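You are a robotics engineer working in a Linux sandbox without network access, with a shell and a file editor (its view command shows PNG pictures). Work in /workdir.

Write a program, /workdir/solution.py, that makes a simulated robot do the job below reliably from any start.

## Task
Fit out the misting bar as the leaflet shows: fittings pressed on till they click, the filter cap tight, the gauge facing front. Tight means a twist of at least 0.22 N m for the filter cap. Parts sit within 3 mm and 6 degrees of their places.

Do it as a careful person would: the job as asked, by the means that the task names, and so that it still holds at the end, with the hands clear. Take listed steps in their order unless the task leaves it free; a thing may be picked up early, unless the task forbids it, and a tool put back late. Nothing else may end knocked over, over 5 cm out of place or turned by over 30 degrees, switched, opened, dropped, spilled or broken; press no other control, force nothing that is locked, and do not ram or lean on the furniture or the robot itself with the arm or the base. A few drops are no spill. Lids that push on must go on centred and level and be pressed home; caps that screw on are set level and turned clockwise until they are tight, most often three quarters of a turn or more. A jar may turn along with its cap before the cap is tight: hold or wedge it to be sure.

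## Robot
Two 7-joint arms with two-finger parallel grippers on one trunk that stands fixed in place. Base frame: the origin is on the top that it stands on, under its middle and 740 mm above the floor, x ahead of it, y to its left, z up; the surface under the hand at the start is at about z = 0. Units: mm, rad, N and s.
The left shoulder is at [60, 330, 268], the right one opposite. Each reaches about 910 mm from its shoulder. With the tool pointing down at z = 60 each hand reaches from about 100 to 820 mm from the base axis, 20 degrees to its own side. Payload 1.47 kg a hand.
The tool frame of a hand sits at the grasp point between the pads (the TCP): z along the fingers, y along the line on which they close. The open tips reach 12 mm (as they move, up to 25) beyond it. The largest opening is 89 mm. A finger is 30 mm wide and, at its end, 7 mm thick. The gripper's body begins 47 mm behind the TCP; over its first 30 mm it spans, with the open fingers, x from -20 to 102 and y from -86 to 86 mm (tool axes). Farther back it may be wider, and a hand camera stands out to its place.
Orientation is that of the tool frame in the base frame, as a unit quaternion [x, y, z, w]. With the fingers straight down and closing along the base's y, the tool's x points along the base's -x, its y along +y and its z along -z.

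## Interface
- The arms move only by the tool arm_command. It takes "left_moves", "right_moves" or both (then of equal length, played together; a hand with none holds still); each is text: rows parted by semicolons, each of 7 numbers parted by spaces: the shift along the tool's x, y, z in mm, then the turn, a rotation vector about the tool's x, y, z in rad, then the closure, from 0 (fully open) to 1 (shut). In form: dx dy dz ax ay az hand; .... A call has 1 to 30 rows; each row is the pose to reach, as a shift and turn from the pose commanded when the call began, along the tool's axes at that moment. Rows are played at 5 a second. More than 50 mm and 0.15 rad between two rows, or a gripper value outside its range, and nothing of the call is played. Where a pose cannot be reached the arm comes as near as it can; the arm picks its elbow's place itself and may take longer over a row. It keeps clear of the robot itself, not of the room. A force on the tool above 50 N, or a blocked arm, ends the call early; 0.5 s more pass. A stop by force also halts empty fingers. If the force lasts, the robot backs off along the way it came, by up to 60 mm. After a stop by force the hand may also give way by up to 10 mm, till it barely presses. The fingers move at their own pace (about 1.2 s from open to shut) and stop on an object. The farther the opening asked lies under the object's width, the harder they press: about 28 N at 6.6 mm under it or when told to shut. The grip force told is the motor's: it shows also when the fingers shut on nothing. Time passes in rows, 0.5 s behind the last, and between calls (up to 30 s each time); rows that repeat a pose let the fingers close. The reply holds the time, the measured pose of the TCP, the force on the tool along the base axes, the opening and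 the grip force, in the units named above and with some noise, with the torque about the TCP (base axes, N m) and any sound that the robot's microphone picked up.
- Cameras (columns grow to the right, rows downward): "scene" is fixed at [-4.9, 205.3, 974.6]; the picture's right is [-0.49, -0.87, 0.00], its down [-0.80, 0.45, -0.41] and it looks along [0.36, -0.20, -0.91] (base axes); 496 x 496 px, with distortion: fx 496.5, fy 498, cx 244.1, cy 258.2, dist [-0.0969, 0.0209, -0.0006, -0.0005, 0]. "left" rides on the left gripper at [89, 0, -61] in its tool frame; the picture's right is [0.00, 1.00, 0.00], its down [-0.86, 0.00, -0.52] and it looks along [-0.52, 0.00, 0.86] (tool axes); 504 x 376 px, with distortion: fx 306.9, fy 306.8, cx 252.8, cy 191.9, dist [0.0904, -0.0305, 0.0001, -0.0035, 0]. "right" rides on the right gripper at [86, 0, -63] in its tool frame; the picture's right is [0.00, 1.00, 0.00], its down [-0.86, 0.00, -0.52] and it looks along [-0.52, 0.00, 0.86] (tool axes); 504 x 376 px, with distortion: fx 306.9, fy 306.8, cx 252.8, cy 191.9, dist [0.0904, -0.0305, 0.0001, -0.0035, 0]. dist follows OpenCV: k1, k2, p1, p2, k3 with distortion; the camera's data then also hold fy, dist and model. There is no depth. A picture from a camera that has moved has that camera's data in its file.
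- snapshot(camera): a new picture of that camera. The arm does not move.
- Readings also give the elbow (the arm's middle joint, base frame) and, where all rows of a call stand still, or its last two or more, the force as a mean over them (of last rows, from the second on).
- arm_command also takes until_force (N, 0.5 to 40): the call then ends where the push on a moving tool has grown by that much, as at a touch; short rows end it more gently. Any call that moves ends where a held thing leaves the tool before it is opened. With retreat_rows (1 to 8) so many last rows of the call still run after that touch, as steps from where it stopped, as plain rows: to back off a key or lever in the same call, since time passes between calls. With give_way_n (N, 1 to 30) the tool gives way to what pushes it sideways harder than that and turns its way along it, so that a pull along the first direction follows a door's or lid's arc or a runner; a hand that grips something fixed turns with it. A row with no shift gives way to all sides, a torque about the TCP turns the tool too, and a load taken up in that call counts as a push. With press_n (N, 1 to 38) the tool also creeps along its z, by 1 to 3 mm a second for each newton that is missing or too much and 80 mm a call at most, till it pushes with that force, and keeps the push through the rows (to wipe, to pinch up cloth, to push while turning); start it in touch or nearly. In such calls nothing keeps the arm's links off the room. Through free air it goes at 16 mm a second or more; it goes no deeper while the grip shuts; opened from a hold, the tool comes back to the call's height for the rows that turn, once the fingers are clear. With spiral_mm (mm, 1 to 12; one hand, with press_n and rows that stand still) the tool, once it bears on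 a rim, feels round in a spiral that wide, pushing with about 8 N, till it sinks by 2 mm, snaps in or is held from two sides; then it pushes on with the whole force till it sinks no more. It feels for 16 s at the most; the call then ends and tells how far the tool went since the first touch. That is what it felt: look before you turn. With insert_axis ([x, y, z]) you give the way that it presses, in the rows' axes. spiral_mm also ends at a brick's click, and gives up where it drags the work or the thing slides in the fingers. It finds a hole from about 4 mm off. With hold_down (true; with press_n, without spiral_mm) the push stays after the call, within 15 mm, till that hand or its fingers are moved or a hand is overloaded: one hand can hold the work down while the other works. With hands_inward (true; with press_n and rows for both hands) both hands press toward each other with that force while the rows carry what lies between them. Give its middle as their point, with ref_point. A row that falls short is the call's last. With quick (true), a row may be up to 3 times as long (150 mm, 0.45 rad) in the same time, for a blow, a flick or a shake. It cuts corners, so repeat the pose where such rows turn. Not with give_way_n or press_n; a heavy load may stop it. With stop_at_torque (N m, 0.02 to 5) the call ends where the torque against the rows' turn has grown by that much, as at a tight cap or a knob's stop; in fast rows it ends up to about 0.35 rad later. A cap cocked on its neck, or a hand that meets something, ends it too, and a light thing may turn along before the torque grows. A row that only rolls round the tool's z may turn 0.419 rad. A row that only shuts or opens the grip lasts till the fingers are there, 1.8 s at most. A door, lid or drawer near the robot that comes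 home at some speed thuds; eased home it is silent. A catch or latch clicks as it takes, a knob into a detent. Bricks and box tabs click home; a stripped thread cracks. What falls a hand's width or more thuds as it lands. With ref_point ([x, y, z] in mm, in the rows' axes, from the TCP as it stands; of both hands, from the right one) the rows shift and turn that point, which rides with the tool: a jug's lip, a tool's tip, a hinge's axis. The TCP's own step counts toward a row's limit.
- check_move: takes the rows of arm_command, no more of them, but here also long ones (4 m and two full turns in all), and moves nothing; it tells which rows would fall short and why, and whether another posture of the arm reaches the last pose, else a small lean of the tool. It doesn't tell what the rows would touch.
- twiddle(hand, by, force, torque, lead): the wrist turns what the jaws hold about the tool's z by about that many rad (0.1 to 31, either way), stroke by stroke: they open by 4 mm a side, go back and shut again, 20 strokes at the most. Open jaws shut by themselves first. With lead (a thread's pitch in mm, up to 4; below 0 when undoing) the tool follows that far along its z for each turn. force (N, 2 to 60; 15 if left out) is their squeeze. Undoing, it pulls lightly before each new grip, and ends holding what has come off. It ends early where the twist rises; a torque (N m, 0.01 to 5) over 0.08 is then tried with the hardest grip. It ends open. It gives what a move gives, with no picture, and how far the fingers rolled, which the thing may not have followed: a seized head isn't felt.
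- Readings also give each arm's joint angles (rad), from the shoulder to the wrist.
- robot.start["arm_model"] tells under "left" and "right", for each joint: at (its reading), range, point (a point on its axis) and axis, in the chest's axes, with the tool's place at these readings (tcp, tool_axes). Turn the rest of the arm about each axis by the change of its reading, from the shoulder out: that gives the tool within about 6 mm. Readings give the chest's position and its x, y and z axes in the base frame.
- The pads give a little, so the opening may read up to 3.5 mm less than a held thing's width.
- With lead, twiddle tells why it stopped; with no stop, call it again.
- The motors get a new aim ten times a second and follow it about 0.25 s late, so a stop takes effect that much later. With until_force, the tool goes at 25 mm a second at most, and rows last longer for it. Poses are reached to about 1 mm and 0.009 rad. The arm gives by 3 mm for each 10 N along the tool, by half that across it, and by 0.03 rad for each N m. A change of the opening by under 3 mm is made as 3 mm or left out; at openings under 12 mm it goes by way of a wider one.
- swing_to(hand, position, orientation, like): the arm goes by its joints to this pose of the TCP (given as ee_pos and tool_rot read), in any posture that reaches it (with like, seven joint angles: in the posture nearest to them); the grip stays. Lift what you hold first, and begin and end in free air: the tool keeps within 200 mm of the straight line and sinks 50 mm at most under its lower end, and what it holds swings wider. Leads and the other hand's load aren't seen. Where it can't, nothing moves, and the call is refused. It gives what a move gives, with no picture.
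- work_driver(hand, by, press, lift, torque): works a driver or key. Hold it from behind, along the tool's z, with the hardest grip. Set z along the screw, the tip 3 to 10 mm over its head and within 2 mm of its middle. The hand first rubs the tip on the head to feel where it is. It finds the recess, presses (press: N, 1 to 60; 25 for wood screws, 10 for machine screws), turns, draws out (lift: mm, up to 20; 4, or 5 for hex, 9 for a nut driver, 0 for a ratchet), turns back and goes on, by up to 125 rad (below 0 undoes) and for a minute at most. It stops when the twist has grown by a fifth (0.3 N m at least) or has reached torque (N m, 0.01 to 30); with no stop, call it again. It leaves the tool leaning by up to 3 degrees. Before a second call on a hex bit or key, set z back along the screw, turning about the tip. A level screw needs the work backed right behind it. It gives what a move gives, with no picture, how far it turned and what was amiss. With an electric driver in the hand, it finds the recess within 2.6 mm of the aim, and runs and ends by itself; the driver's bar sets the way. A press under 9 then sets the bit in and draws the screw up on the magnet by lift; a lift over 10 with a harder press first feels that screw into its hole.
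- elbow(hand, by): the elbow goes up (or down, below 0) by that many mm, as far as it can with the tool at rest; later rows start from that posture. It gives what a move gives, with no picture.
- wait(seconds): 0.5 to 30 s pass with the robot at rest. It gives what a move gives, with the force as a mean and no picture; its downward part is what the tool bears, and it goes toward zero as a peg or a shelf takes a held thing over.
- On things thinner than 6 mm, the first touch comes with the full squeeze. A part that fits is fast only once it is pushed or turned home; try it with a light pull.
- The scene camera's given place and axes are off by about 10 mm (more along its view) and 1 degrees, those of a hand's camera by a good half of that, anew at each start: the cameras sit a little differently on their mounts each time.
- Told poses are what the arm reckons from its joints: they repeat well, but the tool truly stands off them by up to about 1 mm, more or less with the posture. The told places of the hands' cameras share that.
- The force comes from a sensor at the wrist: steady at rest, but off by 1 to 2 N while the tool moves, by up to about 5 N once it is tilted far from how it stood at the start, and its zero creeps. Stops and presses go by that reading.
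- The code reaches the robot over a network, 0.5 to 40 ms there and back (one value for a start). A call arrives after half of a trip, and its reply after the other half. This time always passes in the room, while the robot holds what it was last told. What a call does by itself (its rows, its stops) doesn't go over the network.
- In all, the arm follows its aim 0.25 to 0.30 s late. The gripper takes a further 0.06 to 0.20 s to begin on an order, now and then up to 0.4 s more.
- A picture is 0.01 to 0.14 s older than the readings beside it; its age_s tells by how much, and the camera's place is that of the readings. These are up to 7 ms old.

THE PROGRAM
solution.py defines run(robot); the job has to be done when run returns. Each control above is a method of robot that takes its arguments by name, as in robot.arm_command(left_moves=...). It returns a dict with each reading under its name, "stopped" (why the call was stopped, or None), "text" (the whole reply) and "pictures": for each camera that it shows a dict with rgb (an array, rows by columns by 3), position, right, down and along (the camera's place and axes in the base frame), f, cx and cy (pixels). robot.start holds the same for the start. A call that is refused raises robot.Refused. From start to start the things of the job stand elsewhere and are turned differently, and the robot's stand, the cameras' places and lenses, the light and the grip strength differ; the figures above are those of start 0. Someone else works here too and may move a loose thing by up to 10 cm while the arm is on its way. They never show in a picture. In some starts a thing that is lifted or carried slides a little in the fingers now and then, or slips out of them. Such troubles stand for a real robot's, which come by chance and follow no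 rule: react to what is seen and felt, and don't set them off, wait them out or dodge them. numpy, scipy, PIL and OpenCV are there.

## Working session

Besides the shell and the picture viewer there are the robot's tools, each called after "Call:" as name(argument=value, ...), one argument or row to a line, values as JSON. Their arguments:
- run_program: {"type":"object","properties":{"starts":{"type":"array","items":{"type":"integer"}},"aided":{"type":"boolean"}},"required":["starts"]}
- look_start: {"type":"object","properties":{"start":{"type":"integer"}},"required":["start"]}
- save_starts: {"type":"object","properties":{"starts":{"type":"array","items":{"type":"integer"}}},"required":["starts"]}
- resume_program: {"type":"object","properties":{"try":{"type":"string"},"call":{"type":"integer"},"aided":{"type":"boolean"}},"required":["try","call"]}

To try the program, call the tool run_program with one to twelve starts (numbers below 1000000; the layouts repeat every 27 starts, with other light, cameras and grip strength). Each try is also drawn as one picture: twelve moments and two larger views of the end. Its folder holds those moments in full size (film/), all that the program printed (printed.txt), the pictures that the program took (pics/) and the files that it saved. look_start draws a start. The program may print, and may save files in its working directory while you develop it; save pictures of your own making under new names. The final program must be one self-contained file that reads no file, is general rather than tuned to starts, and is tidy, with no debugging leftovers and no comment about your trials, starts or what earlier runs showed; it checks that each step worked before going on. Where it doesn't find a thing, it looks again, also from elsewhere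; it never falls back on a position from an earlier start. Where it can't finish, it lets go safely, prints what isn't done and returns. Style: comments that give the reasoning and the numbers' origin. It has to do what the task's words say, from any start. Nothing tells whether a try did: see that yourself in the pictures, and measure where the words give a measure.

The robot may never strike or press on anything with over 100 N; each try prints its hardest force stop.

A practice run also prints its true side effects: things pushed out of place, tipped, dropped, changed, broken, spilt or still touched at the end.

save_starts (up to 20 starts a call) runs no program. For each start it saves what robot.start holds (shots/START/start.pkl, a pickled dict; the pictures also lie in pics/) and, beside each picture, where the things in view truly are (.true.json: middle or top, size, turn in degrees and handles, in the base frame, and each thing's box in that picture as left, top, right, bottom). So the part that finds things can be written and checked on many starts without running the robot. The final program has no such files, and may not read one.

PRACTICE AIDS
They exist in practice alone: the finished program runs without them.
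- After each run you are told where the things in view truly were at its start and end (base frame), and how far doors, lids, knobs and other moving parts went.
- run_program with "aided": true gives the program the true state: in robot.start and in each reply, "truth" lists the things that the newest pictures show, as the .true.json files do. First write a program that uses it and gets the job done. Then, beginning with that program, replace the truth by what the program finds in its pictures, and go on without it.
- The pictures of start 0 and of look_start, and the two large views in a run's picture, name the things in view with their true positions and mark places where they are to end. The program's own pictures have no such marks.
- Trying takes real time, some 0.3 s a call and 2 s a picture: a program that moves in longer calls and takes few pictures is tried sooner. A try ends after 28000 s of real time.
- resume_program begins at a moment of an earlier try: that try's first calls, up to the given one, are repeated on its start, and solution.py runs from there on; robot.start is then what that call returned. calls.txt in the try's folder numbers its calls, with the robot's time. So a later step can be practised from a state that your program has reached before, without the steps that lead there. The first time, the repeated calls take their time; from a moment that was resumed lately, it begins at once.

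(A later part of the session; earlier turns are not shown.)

```bash
cd /workdir && cat src/f_bench.py src/g_plan.py
```

```text
# --------------------------------------------------------------------------------------
# Knowing the table: the first survey, and keeping up with things that get moved.
# --------------------------------------------------------------------------------------

# Heights that the hands stay over while things are unaccounted for: the leaflet, the
# stand with its tallest riser and nozzle, and a riser in its rack.
OVER_LEAFLET, OVER_STAND, OVER_PARTS = 270.0, 195.0, 145.0
# How far a thing at rest may be from where it was seen: if it was left alone, and if nudged.
STAYED, NUDGED = np.array([2, 2, 1e-3, 1e-6, 1e-6, 0.5]), np.array([4, 4, 1e-3, 1e-6, 1e-6, 3])  # turns in mm at its far end
# The least merit of a real find. Steel scores low, and white has many look-alikes.
ENOUGH_MERIT = {"gauge": 0.3, "screen": 0.3, "stopper": 0.5, "leaflet": 0.25}


def believable(thing, score):
    return score > ENOUGH_MERIT.get(thing.name, 0.38)


class Bench:
    """The two hands and all that is known of the table. One hand works at a time."""

    def __init__(self, robot):
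        self.robot, self.link = robot, Link(robot)
        self.hands = [Hand(side, self.link) for side in ("left", "right")]
        self.hand = self.hands[1]  # the one at work
        self.stand, self.boards, self.leaflet, self.parts = make_things()
        self.clutter, self.floor = [], OVER_LEAFLET
        self.steady = set()  # things that were doubted at a glance and then found where they were

    def things(self, *but):
        everything = (self.stand, self.leaflet, *self.boards, *self.clutter, *self.parts)
        return [thing for thing in everything if thing.pose is not None and thing not in but]

    def other(self, hand):
        return self.hands[hand is self.hands[0]]

    def space(self, hand, *but, parked=True):
        """What a hand has to keep clear of, with the other arm at rest or else where it is."""
        other = self.other(hand)
        joints = other.rest_posture() if parked else other.joints
        return Space(self.things(*but), np.vstack([ROBOT_BALLS, other.as_obstacle(joints)]), self.floor)

    def park(self, hand):
        """Takes an arm to its rest; where there is no way, it first goes back the way it came."""
        while np.abs(hand.rest_posture() - hand.joints).max() > 0.2:
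            space = self.space(hand, parked=False)
            if not (hand.travel(hand.rest_posture(), space) or hand.step_back(space)):
                raise Setback(f"the {hand.side} arm finds no way to its rest")
        hand.trail.clear()

    def go(self, hand, joints):
        """Makes a hand the one at work and takes it to a posture; returns whether it got there."""
        self.park(self.other(hand))
        self.hand = hand
        return hand.travel(joints, self.space(hand))

    def snap(self, hand):
        return View(self.robot.snapshot(camera=hand.side)["pictures"][hand.side], hand, self.hand)

    def look(self, hand, target, distance, count=1, dislike=lambda sights: 0):
        """Up to `count` pictures of a point from above and from different sides, from farther off if need be."""
        views, target = [], np.asarray(target, float)

        def rating(sights):
            alike = [np.maximum(0.7 - angle(sights, target - view.eye), 0) for view in views]
            slant = angle(sights, -UP)
            return np.where(slant < 53 * DEG, 1.5 * slant ** 2 + dislike(sights) + 5 * np.max(alike, 0, initial=0), np.inf)

        for _ in range(count):
            postures = (joints for farther in (1, 1.2, 1.45)
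                        for joints in hand.viewpoints(LOOKING_DOWN, target, [distance * farther], self.space(hand), rating))
            if any(self.go(hand, joints) for joints in postures):
                views.append(self.snap(hand))
        return views

    def side_views(self, earlier):
        """Postures in which the idle hand sees the working hand's load well: from low down and
        from a new side, past that hand and the stand, and not against the leaflet's drawings."""
        hand, watcher = self.hand, self.other(self.hand)
        points = carry(hand.pose @ hand.grasp, hand.part.inside[::3, :3])
        target = (points.mean(0) + (hand.pose @ hand.grasp)[:3, 3]) / 2
        gripper = Shape([block("none", corners[0], corners[-1]) for corners in np.sort(hand_corners(hand.gap), axis=1)])

        def meets(shape, frame, eye, reach=1):
            return struck(shape, carry(inverse(frame), eye), carry(inverse(frame), points), reach)

        def rating(sights):
            slant = angle(sights, -UP)
            cost = np.where((slant > 40 * DEG) & (slant < 76 * DEG), ((slant - 63 * DEG) / (20 * DEG)) ** 2, np.inf)
            for k in np.flatnonzero(np.isfinite(cost)):
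                eye = target - 250 * sights[k]
                cost[k] += 5 * np.mean(meets(gripper, hand.pose, eye) | meets(self.stand.shape, self.stand.pose, eye))
                cost[k] += np.mean(meets(self.leaflet.shape, self.leaflet.pose, eye, 4))
            for view in earlier:
                alike = sights @ unit(target - view.eye)
                cost += np.where(alike < 0.97, (2 if view.hand is hand else 4) * alike ** 4, np.inf)
            return cost

        return watcher.viewpoints(LOOKING_ACROSS, target, [225, 290], self.space(watcher, parked=False), rating)

    def watch(self, earlier):
        """One more picture of the load, by the idle hand; None if that gets nowhere."""
        watcher = self.other(self.hand)
        if any(watcher.travel(joints, self.space(watcher, parked=False)) for joints in self.side_views(earlier)):
            return self.snap(watcher)

    def look_with_either(self, target, distance, count=1, **options):
        """The same by the hand at work, unless it cannot, or is empty and the other much nearer."""
        far = [length(hand.chain.shoulder - target) - 200 * (hand is self.hand) - 1000 * bool(hand.part) for hand in self.hands]
        for k in np.argsort(far):
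            views = self.look(self.hands[k], target, distance, count, **options)
            if views:
                return views
        return []

    def spot(self, views, thing, place=None, radius=190):
        """Searches the pictures for a thing, near a place or all over; returns whether it is found."""
        area = () if place is None else (np.maximum(place[:2] - radius, (80, -800)), place[:2] + radius)
        thing.pose = None
        self.restack()
        frame, score = search(views, thing, self.things(), *area) if views else (None, 0)
        if believable(thing, score):
            thing.pose = frame
            self.restack()
        return thing.pose is not None

    def restack(self):
        """What is mounted goes with the stand."""
        for part in self.parts:
            if part.mounted is not None:
                part.pose = None if self.stand.pose is None else self.stand.pose @ part.mounted

    def find(self, thing):
        """Looks for a thing where it should be, then round that place, then over the whole table."""
        close = 320 if thing.flat else 230
        if thing.pose is not None:
            thing.whereabouts, others = thing.middle, self.things(thing)
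            views = self.look_with_either(thing.middle, close, 3)
            frame, score = settle(views, thing, thing.pose, others)
            thing.pose = frame if believable(thing, score) and apart(thing, frame, thing.pose) < 8 else None
            if thing.pose is None:
                self.spot(views, thing, thing.whereabouts, 60)
        self.restack()
        floor = self.floor
        places = [thing.whereabouts] * (thing.whereabouts is not None) + [np.array([300., y, 0]) for y in (150, -150, 420, -420)]
        try:
            for place in places:
                if thing.pose is None:
                    self.floor = max(floor, OVER_STAND if thing.flat else OVER_PARTS)
                    views = self.look_with_either(place * [1, 1, 0], 360, 3)
                    if self.spot(views, thing, place, 230):
                        self.floor, place = floor, thing.middle
                        self.spot(self.look_with_either(place, close, 3) + views, thing, place, 190 if thing.flat else 60)
        finally:
            self.floor = floor
        if thing.pose is None:
            raise Lost(f"the {thing.name} is nowhere to be seen")

    def catch_up(self, things):
        """Looks for things that may have left their places, the large ones first. A part that
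        is lost holds up only its own step."""
        for thing in sorted(things, key=lambda thing: not thing.flat):
            before = thing.pose
            if thing.flat and before is not None:
                thing.whereabouts, thing.pose = thing.middle, None
            try:
                self.find(thing)
                if before is not None and apart(thing, thing.pose, before) < 4:
                    self.steady.add(thing)
            except Lost:
                if thing.flat:
                    raise

    def still_there(self, view, thing, trust):
        """Fits a thing anew where it was last seen, and takes over that share of the change.
        False if the picture shows that place without it."""
        others, reach = self.things(thing), length(thing.shape.corners - thing.shape.middle).max()
        fits = []
        for spread in (STAYED, NUDGED):
            frame = fit([view], thing.shape, thing.pose, spread / [1, 1, 1, 1, 1, reach], others)
            fits.append((frame, *agreement([view], thing.shape, frame, others)))
        frame, share, shown = fits[int(fits[1][1] > fits[0][1] + 0.1)]
        if share > MATCHED and (thing.flat or apart(thing, frame, thing.pose) < 5):
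            thing.pose = blend(thing.pose, frame, trust)
            self.restack()
            return True
        return shown < 0.5 or thing in self.steady

    def check_surroundings(self, place, focus):
        """One picture from where the hand is, to see that the things near a place are still there.
        For the part in focus it counts a little less than the many pictures before it."""
        view = self.snap(self.hand)
        loose = [part for part in self.parts if part.pose is not None and part.mounted is None]
        near = [thing for thing in [self.stand, *loose] if length(thing.middle - place) < (260 if thing.flat else 130)]
        moved = [thing for thing in near if not self.still_there(view, thing, (thing is focus) * (1 if thing.flat else 0.3))]
        if moved:
            raise Moved(moved)
        return view

    def sightings(self, views):
        """The poses that single pictures give the stand, best first. Till the cameras are
        calibrated, pictures from different sides disagree too much to be used together."""
        found = sorted(((view, *sight_stand(view, self.stand)) for view in views), key=lambda f: -f[2])
        return [(view, frame) for view, frame, score in found if score > 0.4]

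    def locate_stand(self, views):
        for y in (0, 250, -250, None):
            for _, frame in self.sightings(views):
                self.stand.pose = levelled(frame)
                return
            views = [] if y is None else self.look_with_either((300, y, 0), 460, 2)
        raise Lost("the stand is nowhere to be seen")

    def adjust_camera(self, hand):
        """Calibrates a hand's camera on the stand; returns the pictures."""
        for _ in range(3):
            sightings = self.sightings(self.look(hand, self.stand.middle, 290, 5))
            views = [view for view, _ in sightings]
            if len(views) >= 3:
                reconcile(hand, sightings, self.stand)
                calibrate(hand, views, [self.stand])
                if all(agreement([view], self.stand.shape, self.stand.pose)[0] > 0.3 for view in views):
                    return views
            hand.correction = pose()
            self.locate_stand(views[-1:])
        raise Lost(f"the {hand.side} camera's pictures of the stand don't agree")

    def survey(self):
        """Finds the large things from high up, then each camera's true place, then the parts."""
        for hand in self.hands:
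            hand.rise(350 - hand.pose[2, 3])
        views = [view for hand in self.hands[::-1] for y in (480, 250, 0) for view in self.look(hand, (360, y * hand.outward, 0), 480)]
        self.locate_stand(views)
        if not self.spot(views, self.leaflet, np.array([560, self.stand.pose[1, 3]]), 300):
            self.leaflet.whereabouts = self.stand.middle + 280 * X
            self.find(self.leaflet)
        for hand, board in zip(self.hands, self.boards):
            if not self.spot(views, board, self.stand.middle + 330 * hand.outward * Y, 200):
                self.find(board)
        self.clutter, self.floor = [find_clutter(views, self.things())], OVER_PARTS
        for hand, board in zip(self.hands, self.boards):
            own = self.adjust_camera(hand) + self.look(hand, board.middle, 380, 4)
            choose_rack(own[-4:], board)
            calibrate(hand, own, [self.stand, board])
            hand.calibrated = True
            views += own
        self.leaflet.pose = fit(views, self.leaflet.shape, self.leaflet.pose, FLAT * 2, (), (20, 12, 8, 5, 3))
        self.clutter = []
        self.clutter = [find_clutter(views, self.things())]
        for part in self.parts:
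            self.spot(views, part)
        self.floor = 0.0
        # The tilt of a part that an edge props up takes a closer look.
        self.catch_up([part for part in self.parts if part.pose is None or not self.at_rest(part)])

    def at_rest(self, part):
        resting = laid_down(part, part.pose, Space(self.things(part)))
        return resting is not None and apart(part, resting, part.pose) < 0.5


# --------------------------------------------------------------------------------------
# Planning holds. The hand always comes straight down and leaves straight up, but it may
# lean: a part that lies is taken by a corner of the pads with the hand leaning one way,
# and stands upright once the hand leans the other way.
# --------------------------------------------------------------------------------------

Hold = namedtuple("Hold", "tool width narrow wide cost")  # the tool's pose in the part's frame; three openings
Way = namedtuple("Way", "cost hand hold frame joints opening")  # a hold on a part that is in the pose `frame`
HOVER = 70.0  # the straight way down that is planned for
MARGIN = 1.0  # the least room that is planned for round the fingers


def pad_contact(shape, tips):
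    """For fingertips in each pose: the width that the pads meet, its middle along the closing
    line, the whole part's half width about that, the size of the contact and its place."""
    points = carry(inverse(tips), shape.points)
    x, y, z = np.moveaxis(points, -1, 0)
    # The hand may be over 1 mm off: what could be met sets the width, what surely is sets the size.
    between = (np.abs(x) < PAD_HALF + 1.5) & (z < 1.5)
    on_pad = (np.abs(x) < PAD_HALF - 1) & (z < -1) & (z > 1 - PAD_LENGTH)
    starts = np.flatnonzero(np.diff(shape.owner, prepend=-1))
    sides, sizes = [], []
    for out in (y, -y):
        sides.append(np.max(out, 1, where=between, initial=-99))
        crest = out > np.maximum.reduceat(out, starts, 1)[:, shape.owner] - 0.25
        touched = on_pad & crest & (out > sides[-1][:, None] - 0.7)  # the pads give by about that
        extent = [np.max(v, 1, where=touched, initial=-99) - np.min(v, 1, where=touched, initial=99) for v in (x, z)]
        sizes.append(np.hypot(*np.maximum(extent, 0)))
    middle = (sides[0] - sides[1]) / 2
    place = touched @ shape.points / np.maximum(touched.sum(1), 1)[:, None]
    return sides[0] + sides[1], middle, np.abs(y - middle[:, None]).max(1), np.minimum(*sizes), place


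def holds_on(part):
    """The sound holds on a part. The pads' leading corner reaches past its axis by some
    overlap at some station, or else the pads close on its two ends."""
    tall, overlaps = part.shape.corners[:, 2].max(), [4, 5.5, 7, 9, 11.5, 15]
    spacing = 1 + tall // 60
    roll, lean, overlap, station = grid(part.rolls, np.array([0, 15, 30, 37, 45, 60, 75, 90]) * DEG, overlaps, np.arange(3, tall + 25, spacing))
    corners = pose(np.outer(overlap, X) + np.outer(station, UP)) @ turn(Y, -lean)
    tips = turn(UP, roll) @ corners @ pose(-PAD_HALF * X) @ FINGERS_DOWN
    kinds = np.column_stack([roll, lean, overlap, station // (5 * spacing)])
    roll, overlap, aside = grid(part.rolls, overlaps, [0, -5, 5, -9, 9])
    tips = np.concatenate([tips, turn(UP, roll) @ pose(np.outer(overlap, X) + np.outer(aside, Y), np.column_stack([Y, UP, X]))])
    kinds = np.vstack([kinds, np.column_stack([roll, roll - 9, overlap, aside])])
    width, middle, half, size, place = pad_contact(part.shape, tips)
    tools = tips @ pose(np.outer(middle, Y) - np.outer(tip_reach(width), UP))
    narrow, wide = 2 * half + 6, np.minimum(2 * half + 13, WIDEST)
    # A long contact keeps the part from swivelling; a short lever keeps its foot on aim.
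    cost = 10 / np.maximum(size, 1) + 4 / kinds[:, 2] + length(place - part.shape.middle) / 80 + place[:, 2] / 150
    alone = Space([], np.insert(part.shape.points[::5], 3, 0, axis=1), -np.inf)
    good = np.flatnonzero((size > 3.9) & (narrow < WIDEST))
    good = good[np.argsort(cost[good])]
    good = good[np.unique(np.column_stack([kinds, width.round()])[good], axis=0, return_index=True)[1]]  # the best of each kind
    good = good[alone.beside_hand(tools[good], narrow[good]) > 2.9]
    return [Hold(tools[k] @ turn(UP, flip), width[k], narrow[k], wide[k], cost[k]) for k in good for flip in (0, np.pi)]


def pressing_holds(height):
    """Shut fingertips on a point of the axis: flat on it or, leaning, by the middle of an edge."""
    tips = [pose()] + [turn(axis, side * lean * DEG) @ pose(side * edge) for lean in (10, 20, 30) for side in (1, -1)
                       for axis, edge in ((X, 6.5 * Y), (Y, -PAD_HALF * X))]
    return [Hold(pose(height * UP) @ tip @ FINGERS_DOWN @ pose(-tip_reach(0) * UP), 0, 0, 0, 4 * angle(tip[:3, 2], UP)) for tip in tips]


def lean_cost(tools):
    """A leaning hand is less exact, and sees little with its camera on the under side. One that
    lies nearly level sweeps low over the table and is a last resort."""
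    lean = angle(tools[..., :3, 2], -UP)
    cost = 0.5 * (lean / (45 * DEG)) ** 2 + 0.3 * np.maximum(-tools[..., 2, 0], 0) + 4 * (lean > 62 * DEG)
    return np.where(lean < 95 * DEG, cost, np.inf)


def clear_ways(space, holds, frames, costs, margin=MARGIN):
    """Tries each hold on a part in each pose. Returns the pairs that leave room: their holds'
    and poses' numbers, the tool's poses, the openings to come with and the costs."""
    which, where = grid(range(len(holds)), range(len(frames)))
    tools, width, narrow, wide, _ = (np.array(column)[which] for column in zip(*holds))
    tools = frames[where] @ tools
    cost = np.broadcast_to(costs, len(frames))[where] + lean_cost(tools)
    live = np.flatnonzero(np.isfinite(cost))
    for gap in (width, narrow):
        live = live[space.under_hand(tools[live], gap[live]) > margin - 0.1]
    for gap, height in ((narrow, 0), (width, 0), (narrow, 10), (narrow, 30), (narrow, HOVER)):
        room = space.beside_hand(raised(tools[live], height), gap[live], 10)
        cost[live] += 0.6 * (1 - room / 10) ** 2
        cost[live] += np.maximum(MARGIN - room, 0)
        live = live[room > margin]
    tools, narrow, wide = tools[live], narrow[live], wide[live]
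    roomy = (space.under_hand(tools, wide) > 0.9) & (space.beside_hand(tools, wide, 10) > 3)
    return which[live], where[live], tools, np.where(roomy, wide, narrow), cost[live] + 0.3 * ~roomy


def best_ways(hand, space, holds, frames, costs=0.0, margin=MARGIN):
    """For each hold the best way to have it on a part in one of these poses, or None."""
    ways = [None] * len(holds)
    which, where, tools, opening, cost = clear_ways(space, holds, frames, costs, margin)
    joints, strain = hand.chain.postures(tools, space, HOVER)
    cost = cost + 0.6 * strain + hand.distrust(tools)
    for k in np.argsort(-cost):
        if np.isfinite(cost[k]):
            ways[which[k]] = Way(cost[k], hand, holds[which[k]], frames[where[k]], joints[k], opening[k])
    return ways


def cheapest(ways):
    return min(filter(None, ways), key=lambda way: way.cost, default=None)


def best_move(bench, part, frame, goals, costs=0.0):
    """The best way to take a part that is in a pose, such that the same hold brings it to one
    of the goals."""
    starts = frame @ part.twins
    tools = np.array([hold.tool for hold in part.holds])
    spaces = {hand: bench.space(hand, part) for hand in bench.hands}
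    # What a hold costs at the least lets the search stop early; fingertips under the table rule it out.
    placed = starts[:, None] @ tools
    tips = carry(placed, [(-PAD_HALF, 0, 25), (PAD_HALF, 0, 25)])
    least = np.where((tips[..., 2] - Space(bench.things()).ground(tips)).min(-1) > 0, lean_cost(placed), np.inf).min(0)
    least += [hold.cost for hold in part.holds] + lean_cost(goals[:, None] @ tools).min(0)
    order = [k for k in np.argsort(least) if np.isfinite(least[k])]
    best = None
    for first in range(0, len(order), 16):
        if best and best.cost < least[order[first]] + 1:
            break
        for hand in bench.hands:
            takes = list(filter(None, best_ways(hand, spaces[hand], [part.holds[k] for k in order[first:first + 16]], starts)))
            puts = best_ways(hand, spaces[hand], [take.hold for take in takes], goals, costs) if takes else []
            extra = 0.15 * (hand is not bench.hand)  # changing hands takes time
            best = cheapest([best] + [take._replace(cost=take.cost + put.cost + take.hold.cost + extra) for take, put in zip(takes, puts) if put])
    return best


def free_places(bench, part, near):
    """The three best level places for putting a part down: roomy, near a point and the stand,
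    and well away from the robot's columns."""
    space = Space(bench.things(part))
    places = np.column_stack(grid(np.arange(200, 460, 15), np.arange(-500, 501, 15), [0.]))
    places[:, 2] = space.ground(places)
    room, elbow_room = space.from_balls(np.insert(places, 3, 0, axis=1)[:, None]), Space([], floor=-np.inf).round_points(places)
    rating = np.minimum(room, 80) + 0.4 * np.minimum(elbow_room, 210) - 0.04 * (length(places - near) + length(places - bench.stand.middle))
    rating[room < part.shape.middle[2] + 20] = -np.inf
    for _ in range(3):
        if np.isfinite(rating.max()):
            place = places[rating.argmax()]
            rating[length(places - place) < 100] = -np.inf
            yield place


def put_at(place, part, frames):
    """A part's poses in these orientations, with its middle over a place and its lowest point on it."""
    lowest = carry(frames, part.shape.corners)[..., 2].min(-1)
    return pose(place - carry(frames, part.shape.middle) * [1, 1, 0] - np.multiply.outer(lowest, UP)) @ frames


def resting_poses(bench, part):
    """Poses in which a part may be laid out anew."""
    lying = turn(Y, 90 * DEG) @ turn(UP, 90 * DEG)
    frames = np.array([pose()] * part.squat + list(turn(UP, circle(8)[[2, 6, 1, 7, 0, 3, 5, 4]]) @ lying))
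    return [frame for place in free_places(bench, part, part.middle) for frame in put_at(place, part, frames)]


def free_turns(hand, space, tools, joints, gap, pivot, by):
    """For a hand in each pose and posture, how much of a turn about the vertical through a
    pivot its surroundings and its joints allow. Near the last joint's limit the robot would
    contort its elbow, so 0.35 rad are kept spare there."""
    free, live, joints = np.zeros(len(tools)), np.arange(len(tools)), joints.copy()
    for turned in np.linspace(0, by, 2 + int(abs(by) / (6 * DEG))):
        poses = about(pivot, np.r_[0, 0, 0, UP * turned]) @ tools[live]
        joints[live], good = hand.chain.solve(poses, joints[live])
        good &= np.isfinite(hand.chain.strain(joints[live])) & (np.abs(joints[live, 6]) < hand.chain.high[6] - 0.35)
        good &= (space.round_hand(poses, gap[live]) > 2) & (space.round_balls(hand.chain.link_balls(joints[live])) > 3)
        live = live[good]
        free[live] = abs(turned)
        if not len(live):
            break
    return free
```

```bash
cd /workdir && cat src/h_job.py
```

```text
# --------------------------------------------------------------------------------------
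# The job.
# --------------------------------------------------------------------------------------

# Where a part goes, in the stand's frame: its foot when home; how far above that the foot first
# meets the mouth, is surely inside it, and is let go; and the yaws that will do.
Seat = namedtuple("Seat", "foot mouth inside loose yaws")
ANY_YAW = circle(24)
SPIGOT_HOME, NOZZLE_DEPTH = 37.2, 9.2


def socket(x, y):
    return Seat((x, y, SPIGOT_HOME), RING_TOP - SPIGOT_HOME, 7.0, 2.0, ANY_YAW)


SEATS = {  # in the leaflet's order
    **{f"{colour} riser": socket(RINGS[colour], ROW) for colour in RISERS},
    **{f"{colour} nozzle": Seat((RINGS[colour], ROW, SPIGOT_HOME + tall - NOZZLE_DEPTH), NOZZLE_DEPTH, 5.5, 2.5, ANY_YAW) for colour, tall in RISERS.items()},
    "stopper": socket(RINGS["white"], ROW),
    "screen": Seat((HOUSING, -ROW, 35), 39, 34, 18, ANY_YAW),
    "cap": Seat((HOUSING, -ROW, 63), 22, 13, 7, ANY_YAW),  # it passes over the screen and bears 10 mm above home
    "coupling": Seat((INLET, -ROW, 44), 18, 13.5, 10, ANY_YAW),
    "tap": Seat((TAP_STEM, -ROW, 47), 10.5, 5.5, 2.0, circle(6)),
    "gauge": socket(GAUGE_SOCKET, -ROW),
}
NEEDS = {**{f"{colour} nozzle": f"{colour} riser" for colour in RISERS}, "cap": "screen"}
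AWKWARD = 7.0  # the cost of a plan with a level hand, or with several joints near their limits
SIGHTING_GAP = 20.0  # between a foot and its mouth, so that pictures from the side tell them apart
HARDEST_PUSH = 46.5  # push fits take up to 45 N, and the arm stops itself at 50
PITCH, STROKE = 3.0, -150 * DEG  # the cap's thread; clockwise from above
TIGHT = 0.36  # N m: well over the 0.22 asked for, and under the 0.6 at which the pads slip


class Fitter(Bench):
    """Takes the parts to the stand and makes them fast."""

    def home(self, part, rise=0.0):
        return self.stand.pose @ pose(np.add(SEATS[part.name].foot, rise * UP))

    def seat_goals(self, part):
        """The poses in which a part may be let go on the stand, and their costs. Where the
        fingers can't follow a spigot all the way in, it drops the rest by itself."""
        seat = SEATS[part.name]
        rise, yaw = grid([0, 4, 7.5] if part.spigot else [0], seat.yaws)
        return raised(self.home(part, seat.loose) @ turn(UP, yaw), rise), 0.25 * rise

    def arrive(self, way):
        """Goes to a perch straight above a way's pose, high enough to pass over the stand."""
        hand, hand.aim = way.hand, way.frame @ way.hold.tool
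        joints = hand.chain.perch(way.joints, OVER_STAND - HOVER - min(way.frame[2, 3], (way.frame @ way.hold.tool)[2, 3] - 25))
        if not (self.go(hand, joints) or self.go(hand, way.joints)):
            raise Setback(f"no free way for the {hand.side} hand")

    def leave(self):
        self.hand.rise(OVER_STAND + 25 - min(self.hand.pose[2, 3], self.hand.foot_height + 25))

    # ---- Taking and carrying

    def take(self, part, way):
        hand, hold = way.hand, way.hold
        part.pose, hand.taken = way.frame, part
        hand.grip(way.opening)
        self.arrive(way)
        for height in (45, 30):
            self.check_surroundings(part.middle, part)
            tool = part.pose @ hold.tool
            if self.space(hand, part).round_hand(tool[None], way.opening)[0] < -1:
                raise Setback(f"no room to take the {part.name} after all")
            hand.lower(raised(tool, height))
        if hand.feel(tool, 4):
            if hand.pose[2, 3] > tool[2, 3] + 2.5:
                raise Setback(f"the fingers met something on their way to the {part.name}")
            hand.glide(raised(hand.pose, 0.7))
        hand.grip(0)
        # The pads give by up to 3.5 mm, and a nozzle's hexagon may lie flats or corners out.
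        if not -4.5 < hand.gap - hold.width < 3:
            raise Setback(f"the fingers did not close on the {part.name} as planned")
        # The pads centre and square the part; only its place along them is as it lay.
        slack = step_of(inverse(hand.pose) @ tool) * [1, 0, 1, 0, 1, 0]
        hand.part, hand.hold, hand.grasp, hand.origin = part, hold, twist(slack) @ inverse(hold.tool), part.pose
        part.pose, part.mounted = None, None
        self.link.sounds.clear()
        hand.glide(raised(hand.pose, 25), 8)
        self.leave()

    def bring_over(self, goals, level, focus=None):
        """Takes what is held over the best of the goals that `goals()` gives, and down till its
        origin is at a level. Returns that goal, the opening to let go with and a last picture."""
        hand, part = self.hand, self.hand.part
        for _ in range(3):
            # What was planned with 1 mm to spare still holds when the grasp is that much off.
            way, = best_ways(hand, self.space(hand), [hand.hold._replace(tool=inverse(hand.grasp))], *goals(), MARGIN - 2.5)
            if way is None:
                break
            chosen = np.abs(goals()[0] - way.frame).sum((1, 2)).argmin()
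            self.arrive(way)
            try:
                self.check_surroundings(way.frame[:3, 3], focus)
                hand.lower(raised(goals()[0][chosen], level - way.frame[2, 3]) @ inverse(hand.grasp))
                view = self.check_surroundings(way.frame[:3, 3], focus)
                return goals()[0][chosen], way.opening, view
            except Moved as trouble:
                self.leave()
                self.catch_up(trouble.things)
                self.park(self.other(hand))
                self.hand = hand
        raise Setback(f"the {part.name} can't be brought to its place as it is held")

    def sight_load(self, own_view):
        """Measures how the held part stands over its seat. The hand's own camera sees it too
        nearly from above for that, so the other hand looks from new sides till the foot's place
        is sure. A part that can't be made out keeps the grasp it was thought to have."""
        hand, part, others = self.hand, self.hand.part, self.things(self.stand)
        taken, grasp = [own_view], hand.grasp
        usable = list(filter(None, [own_view.of_load(part, self.stand, others)]))
        try:
            while len(taken) < 5 and (view := self.watch(taken)):
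                taken.append(view)
                usable += filter(None, [view.of_load(part, self.stand, others)])
                if len(usable) >= 2:
                    found, score = locate_load(usable, part, hand.grasp)
                    grasp = found if score > MATCHED else hand.grasp
                    if len(usable) >= 3 and score > 0.35 and doubt(usable, part.shape, grasp) < 0.3:
                        break
        finally:
            self.park(self.other(hand))
        hand.grasp = grasp

    def set_down(self, tool, into_hole):
        """Lowers what is held by touch; returns how far the hand stays above the pose given."""
        hand = self.hand
        free = hand.force
        # Stopped in a chamfer, it pushes on with 7 N and gives way to the side; the stand slides at 15 N.
        for _ in range(6 if hand.feel(tool, 4, 2) and into_hole else 0):
            push, above = hand.force - free, hand.pose[2, 3] - tool[2, 3]
            if above < 1:
                break
            hand.shift(0.25 * push * [1, 1, 0] - min(0.5 * (7 - push[2]), 2.5) * UP)
        hand.relax(free)
        return hand.pose[2, 3] - tool[2, 3]

    def let_go(self, opening):
        hand = self.hand
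        hand.grip(opening)
        part, hand.part = hand.part, None
        if part is not None and part.mounted is None:
            part.pose = hand.pose @ hand.grasp
        hand.glide(raised(hand.pose, 20), 8)
        self.leave()

    def lay_down(self, frames):
        """Puts what is held down in one of these poses, on the table or in a rack."""
        hand, part = self.hand, self.hand.part
        racked = part.spigot > 0 and frames[0, 2, 2] > 0.96 and Space(self.things()).ground(frames[0, :3, 3]) == RACK_TOP
        goal, opening, _ = self.bring_over(lambda: (frames, 0.0), frames[0, 2, 3] + 10 + part.spigot * racked)
        if self.set_down(raised(goal, 0 if racked else -25) @ inverse(hand.grasp), racked) > (8 if racked else 33):
            self.leave()
            raise Setback(f"the {part.name} can't be put down there")
        self.let_go(opening)
        self.find(part)

    def insert(self, part):
        """Lowers what is held into its seat as far as it goes without force, and lets go."""
        hand, seat = self.hand, SEATS[part.name]
        mouth = seat.foot[2] + seat.mouth
        for _ in range(4):
            goal, opening, view = self.bring_over(lambda: self.seat_goals(part), mouth + SIGHTING_GAP, self.stand)
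            self.sight_load(view)
            tool = goal @ inverse(hand.grasp)
            # A part that has slid far in the fingers needs a new plan and a new look.
            if angle(tool[:3, 2], hand.pose[:3, 2]) < 8 * DEG and self.space(hand).round_hand(tool[None], hand.gap)[0] > MARGIN - 3:
                hand.lower(raised(tool, mouth + 5 - goal[2, 3]))
                short = self.set_down(tool, True)
                if short < 1.5 or goal[2, 3] + short < seat.foot[2] + seat.inside or self.clicked():
                    part.mounted = inverse(self.stand.pose) @ raised(goal, short)
                    self.restack()
                    if part.name == "cap":
                        self.start_thread(part, opening)
                    return self.let_go(opening)
            self.leave()
        raise Setback(f"the {part.name} does not find its seat")

    def start_thread(self, cap, opening):
        """Up to a quarter turn under a light push, so that the cap has caught before it is let go."""
        hand = self.hand
        free, = free_turns(hand, self.space(hand, cap), hand.pose[None], hand.joints[None], np.array([opening]), cap.middle, -90 * DEG)
        hand.shift(-2.5 * UP)
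        hand.swivel(-free, cap.middle, stop_at_torque=0.25)

    def lay_out(self, part, limit):
        """A plan to lay a part out anew, so that it can then be mounted for less than the limit:
        the way to take it and the poses to put it in. None if there is no such plan."""
        plans = []
        for rest in resting_poses(self, part):
            way = best_move(self, part, part.pose, rest @ part.twins)
            then = way and best_move(self, part, rest, *self.seat_goals(part))
            if then and max(way.cost, then.cost) < limit:
                plans.append((way.cost + then.cost, way, rest @ part.twins))
            if len(plans) == 4:
                break
        return min(plans, key=lambda plan: plan[0])[1:] if plans else None

    def mount(self, part):
        """Brings a part to its seat. If it lies badly, it is first laid out anew, or else a
        neighbour that is in the way."""
        moved = []
        for _ in range(5):
            way = best_move(self, part, part.pose, *self.seat_goals(part))
            if way is None or (way.cost > AWKWARD and part not in moved):
                near = [p for p in self.parts if p.pose is not None and p.mounted is None and length(p.middle - part.middle) < 110]
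                near = [part] if way else sorted(set(near) - set(moved) | {part}, key=lambda p: length(p.middle - part.middle))
                plans = ((p, self.lay_out(p, way.cost - 1.5 if way else np.inf)) for p in near)
                mover, plan = next(((p, plan) for p, plan in plans if plan), (None, None))
                if plan:
                    self.take(mover, plan[0])
                    self.lay_down(plan[1])
                    moved.append(mover)
                    continue
            if way:
                self.take(part, way)
                return self.insert(part)
            break
        raise Setback(f"the {part.name} can't be got hold of")

    # ---- Making fast

    def come_over(self, part, way):
        """Goes over a mounted part and sights the stand from there; returns the tool's goal."""
        self.arrive(way)
        before = self.stand.pose
        self.check_surroundings(part.middle, self.stand)
        return self.stand.pose @ inverse(before) @ way.frame @ way.hold.tool

    def touch_top(self, part):
        """Sets shut fingertips on a mounted part, and so finds out how high it stands. Returns
        their pose on it when it is home, or None if it is not in its seat after all."""
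        seat = SEATS[part.name]
        way = self.best_way_on(part, pressing_holds(part.shape.corners[:, 2].max()), self.home(part) @ turn(UP, ANY_YAW))
        hand = way.hand
        hand.grip(0)
        tool = self.come_over(part, way)
        hand.lower(raised(tool, min(seat.mouth, 22) + 8))
        self.free = hand.force
        touched, above = hand.feel(raised(tool, -3), 3, 2), hand.pose[2, 3] - tool[2, 3]
        part.mounted[2, 3] = seat.foot[2] + above
        self.restack()
        if touched and above < min(seat.inside + 2, seat.mouth - 2):
            return tool
        # It has gone, or it stands on the rim and is to be taken from there.
        part.whereabouts, part.pose, part.mounted = part.middle, part.pose if touched else None, None

    def in_seat(self, part):
        found = self.touch_top(part) is not None
        self.leave()
        return found

    def best_way_on(self, part, holds, frames):
        ways = [cheapest(best_ways(hand, self.space(hand, part), holds, frames, 0.4 * (hand is not self.hand))) for hand in self.hands]
        if not any(ways):
            raise Setback(f"no hand gets at the {part.name} on the stand")
        return cheapest(ways)

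    def press(self, part):
        """Pushes a part home with the fingertips, in steps of about 5 N, till it clicks. The
        arm drifts sideways as it pushes, so each step also steers back onto the axis."""
        tool, hand = self.touch_top(part), self.hand
        if tool is None:
            raise Setback(f"the {part.name} is not in its seat")
        limit, lowest = (8, 1.2) if part.name == "screen" else (HARDEST_PUSH, -4)  # the screen only slides in
        start, given = hand.pose[:3, 3], np.zeros(3)
        for _ in range(30):
            push, height = hand.force - self.free, hand.pose[2, 3] - tool[2, 3]
            if self.clicked() or push[2] > limit or height < lowest:
                break
            step = (start - hand.pose[:3, 3] + 0.35 * push) * [1, 1, 0] - UP * min(3.5, (limit + 1.5 - push[2]) * 0.45)
            given += step
            if hand.shift(step):
                given[:] = 0  # a stop takes the push back by itself
                break
        # Without a click, it must at least stand firm at its height when home.
        done = height < 1.8 if part.name == "screen" else self.clicked() or (push[2] > limit and -3 < height < 0.3)
        hand.shift(10 * UP - given, 5)
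        self.leave()
        if not done:
            raise Setback(f"the {part.name} did not click")

    def clicked(self):
        return any("snap" in sound or "click" in sound for sound in self.link.sounds)

    def grip_to_turn(self, part, holds, frames, by):
        """Takes hold of a mounted part in the way that allows most of a turn; returns that way
        and how far it allows."""
        options = []
        for hand in self.hands:
            space = self.space(hand, part)
            which, where, tools, opening, cost = clear_ways(space, holds, frames, 0.0)
            joints, strain = hand.chain.postures(tools, space, HOVER)
            cost += 0.3 * strain + 0.3 * (hand is not self.hand) + hand.distrust(tools)
            narrow = np.array([hold.narrow for hold in holds])[which]
            free = free_turns(hand, space, tools, joints, narrow, part.middle, by)
            options += [(Way(cost[k] + 3 * (abs(by) - free[k]), hand, holds[which[k]], frames[where[k]], joints[k], narrow[k]), free[k])
                        for k in np.flatnonzero(np.isfinite(cost) & (free > min(abs(by) - 0.01, 20 * DEG)))]
        if not options:
            raise Setback(f"no hand gets at the {part.name} to turn it")
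        way, free = min(options, key=lambda option: option[0].cost)
        way.hand.grip(way.opening)
        tool = self.come_over(part, way)
        way.hand.lower(raised(tool, 25))
        way.hand.lower(tool, 4)
        way.hand.grip(0)
        if abs(way.hand.gap - way.hold.width) > 4:
            raise Setback(f"the fingers did not close on the {part.name}")
        return way, np.sign(by) * free

    def screw_on(self, cap):
        """Turns the cap down stroke by stroke till the twist rises, then degree by degree."""
        hold = Hold(pose(UP * (7 + tip_reach(48.4))) @ FINGERS_DOWN, 48.4, 57, 57, 0)
        _, stroke = self.grip_to_turn(cap, [hold], cap.pose @ cap.twins, STROKE)
        hand = self.hand
        start, lowest = hand.pose, (self.home(cap, -1) @ hold.tool)[2, 3]
        slack, twist_now, turned = hand.torque, 0.0, 0.0
        hand.shift(-2.5 * UP)  # a light push lets the thread take
        while twist_now < TIGHT and turned < 5.5 * 2 * np.pi:
            sink = min(-stroke / (2 * np.pi) * PITCH, max(hand.pose[2, 3] - lowest, 0))
            if hand.roll(-stroke, sink, stop_at_torque=0.25):
                # A stop springs back a little, so the twist is read at rest.
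                for _ in range(14):
                    hand.play([[0, 0, 0, 0, 0, 1 * DEG]] * 3)
                    twist_now = max(twist_now, hand.torque - slack)
                    if twist_now > TIGHT:
                        break
            turned += angle(start[:3, 0], hand.pose[:3, 0])
            if twist_now > 0.27:  # tight enough, even if a weak grip slips before TIGHT
                break
            hand.grip(hold.narrow)
            hand.roll(-angle(start[:3, 0], hand.pose[:3, 0]), pace=0.4)
            hand.glide(pose((*start[:2, 3], hand.pose[2, 3]), start[:3, :3]))
            slack = hand.torque
            hand.grip(0)
        self.let_go(hold.narrow)
        if not self.in_seat(cap) or cap.mounted[2, 3] > SEATS["cap"].foot[2] + 2.5 or twist_now < 0.27:
            raise Setback(f"the cap is not tight and down: {twist_now:.2f} N m")

    def read_dial(self, gauge):
        """Fits the gauge's yaw in its socket, with the side that shows the needle as its face."""
        across = gauge.pose[:3, 1]
        views = self.look_with_either(carry(gauge.pose, DIAL[:3, 3]), 190, 2, dislike=lambda sights: 8 * np.maximum(0.6 - np.abs(sights @ across), 0))
        others = self.things(gauge)
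        frames = [fit(views, gauge.shape, gauge.pose @ turn(UP, by * DEG), np.array([1, 1, 2, 0.01, 0.01, 0.3]), others) for by in (0, -25, 25)]
        frame = max(frames, key=lambda frame: agreement(views, gauge.shape, frame, others)[0])
        votes = []
        for view in views:
            sign = 1 if (view.eye - frame[:3, 3]) @ frame[:3, 1] < 0 else -1
            face = frame @ turn(UP, np.pi * (sign < 0)) @ DIAL @ pose(10 * UP)
            if unit(view.eye - face[:3, 3]) @ face[:3, 2] > 0.33:
                # The needle is at least 19 % darker than the dial; the plain back varies by 2 %.
                votes.append(sign * (needle_contrast(view, face) - 0.07))
        if not votes or agreement(views, gauge.shape, frame, others)[0] < 0.24:
            raise Setback("the gauge's dial can't be made out")
        yaw = heading(inverse(self.stand.pose)[:3, :3] @ frame[:3, 0] * np.sign(sum(votes)))
        gauge.mounted = pose(gauge.mounted[:3, 3]) @ turn(UP, yaw)
        self.restack()
        return yaw

    def face_front(self, gauge):
        """Turns the gauge, still loose in its socket. Flat pads on its faces or its rim square
        it exactly, so after a grip the hand's yaw is the gauge's."""
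        holds = [Hold(pose(DIAL[:3, 3]) @ turn(UP, roll) @ turn(Y, lean * DEG) @ pose(UP * (tip + tip_reach(width))) @ FINGERS_DOWN, width, width + 12, width + 12, 0)
                 for roll, width, tip in ((0, 20, 5), (np.pi / 2, 42, -7)) for lean in (0, -20, 20, -35, 35)]
        for attempt in range(5):
            yaw = self.read_dial(gauge)
            if abs(yaw) < 4 * DEG and attempt:
                return
            way, free = self.grip_to_turn(gauge, holds, gauge.pose @ gauge.twins, -yaw)
            hand = way.hand
            held = inverse(self.stand.pose) @ hand.pose @ inverse(way.hold.tool)
            yaw += (heading(held[:3, 0]) - yaw + np.pi / 2) % np.pi - np.pi / 2
            by = np.clip(-yaw, -abs(free) - 2 * DEG, abs(free) + 2 * DEG)
            hand.swivel(by, gauge.middle, stop_at_torque=0.2)
            gauge.mounted = pose(gauge.mounted[:3, 3]) @ turn(UP, yaw + by)
            self.restack()
            self.let_go(way.opening)
        raise Setback("the gauge does not turn to the front")

    # ---- Setbacks

    def ways_back(self):
        """Where what is held may be put: upright where it stood, or else on a free place with the
        hand leaning as when it took it, which is sure to keep the fingers off the table."""
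        hand, part = self.hand, self.hand.part
        if hand.origin[2, 2] > 0.96 and hand.origin[2, 3] < RACK_TOP:
            yield hand.origin @ part.twins
        for place in free_places(self, part, hand.origin[:3, 3]):
            yield put_at(place + 10 * UP, part, turn(UP, ANY_YAW) @ hand.origin @ hand.hold.tool @ hand.grasp)

    def free_hand(self):
        """Gets the hand empty and clear."""
        hand = self.hand
        if hand.part is None and hand.opening == 0 and hand.gap > 3:
            hand.grip(hand.gap + 8)
        hand.shift(10 * UP)
        self.leave()
        for frames in self.ways_back() if hand.part else ():
            try:
                return self.lay_down(frames)
            except Setback:
                if hand.part is None:
                    return
        if hand.part:
            hand.feel(raised(hand.pose, -hand.foot_height - 10), 3, 12)
            self.let_go(hand.hold.narrow)

    def recover(self, part, trouble):
        """Frees the hand and finds out where the things now are that were being handled."""
        hand, moved = self.hand, getattr(trouble, "things", [])
        hand.mishaps += [] if moved else [hand.aim]
        self.free_hand()
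        self.catch_up(moved)
        if hand.taken in self.parts and hand.taken is not part and hand.taken.mounted is None:
            self.catch_up([hand.taken])
        hand.taken, seat = None, SEATS[part.name]
        place = part.whereabouts if part.pose is None else part.middle
        from_seat = np.inf if place is None else length((place - self.home(part)[:3, 3])[:2])
        if isinstance(trouble, Slipped) and part.pose is None and from_seat < 50:  # it may have dropped into its seat
            part.mounted = pose(np.add(seat.foot, seat.loose * UP))
            self.restack()
        if part.mounted is not None:
            self.in_seat(part)
        elif part.pose is not None and part not in moved and from_seat > 3:
            self.find(part)

    def make_fast(self, part):
        """Takes a part from whatever state it is in to its finished one, as a piece of the stand."""
        if part.pose is None:
            self.find(part)
        if part.mounted is None:
            self.mount(part)
        if part.name == "gauge":
            self.face_front(part)
        if part.name == "cap":
            self.screw_on(part)
        else:
            self.press(part)
        part.mounted[2, 3] = SEATS[part.name].foot[2]
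        self.stand.reshape(self.stand.shape.joined(part.shape, part.mounted))
        self.parts.remove(part)

    def fit_out(self, part):
        """Does a part's step, taking it up again after each setback; returns whether it is done."""
        self.link.sounds.clear()
        self.steady.clear()
        for hand in self.hands:
            hand.mishaps.clear()
        trouble = None
        for _ in range(8):
            try:
                if trouble:
                    self.recover(part, trouble)
                self.make_fast(part)
                return True
            except (Setback, self.robot.Refused) as setback:
                trouble = setback
                print(f"{part.name}: {trouble}")
                if isinstance(trouble, Lost):
                    break
        self.free_hand()
        return False

    def work(self, undone):
        """Does the job, and strikes each part off the list once it is fast."""
        for part in self.parts:
            part.holds = holds_on(part)
        self.survey()
        parts = {part.name: part for part in self.parts}
        for name in SEATS:
            if NEEDS.get(name) not in undone and self.fit_out(parts[name]):
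                undone.remove(name)
        for hand in self.hands:
            self.park(hand)


def run(robot):
    undone = list(SEATS)
    try:
        Fitter(robot).work(undone)
    except (Setback, robot.Refused) as trouble:
        print(f"Stopped: {trouble}")
    print("Not done: " + ", ".join(undone) if undone else "The misting bar is fitted out.")
```

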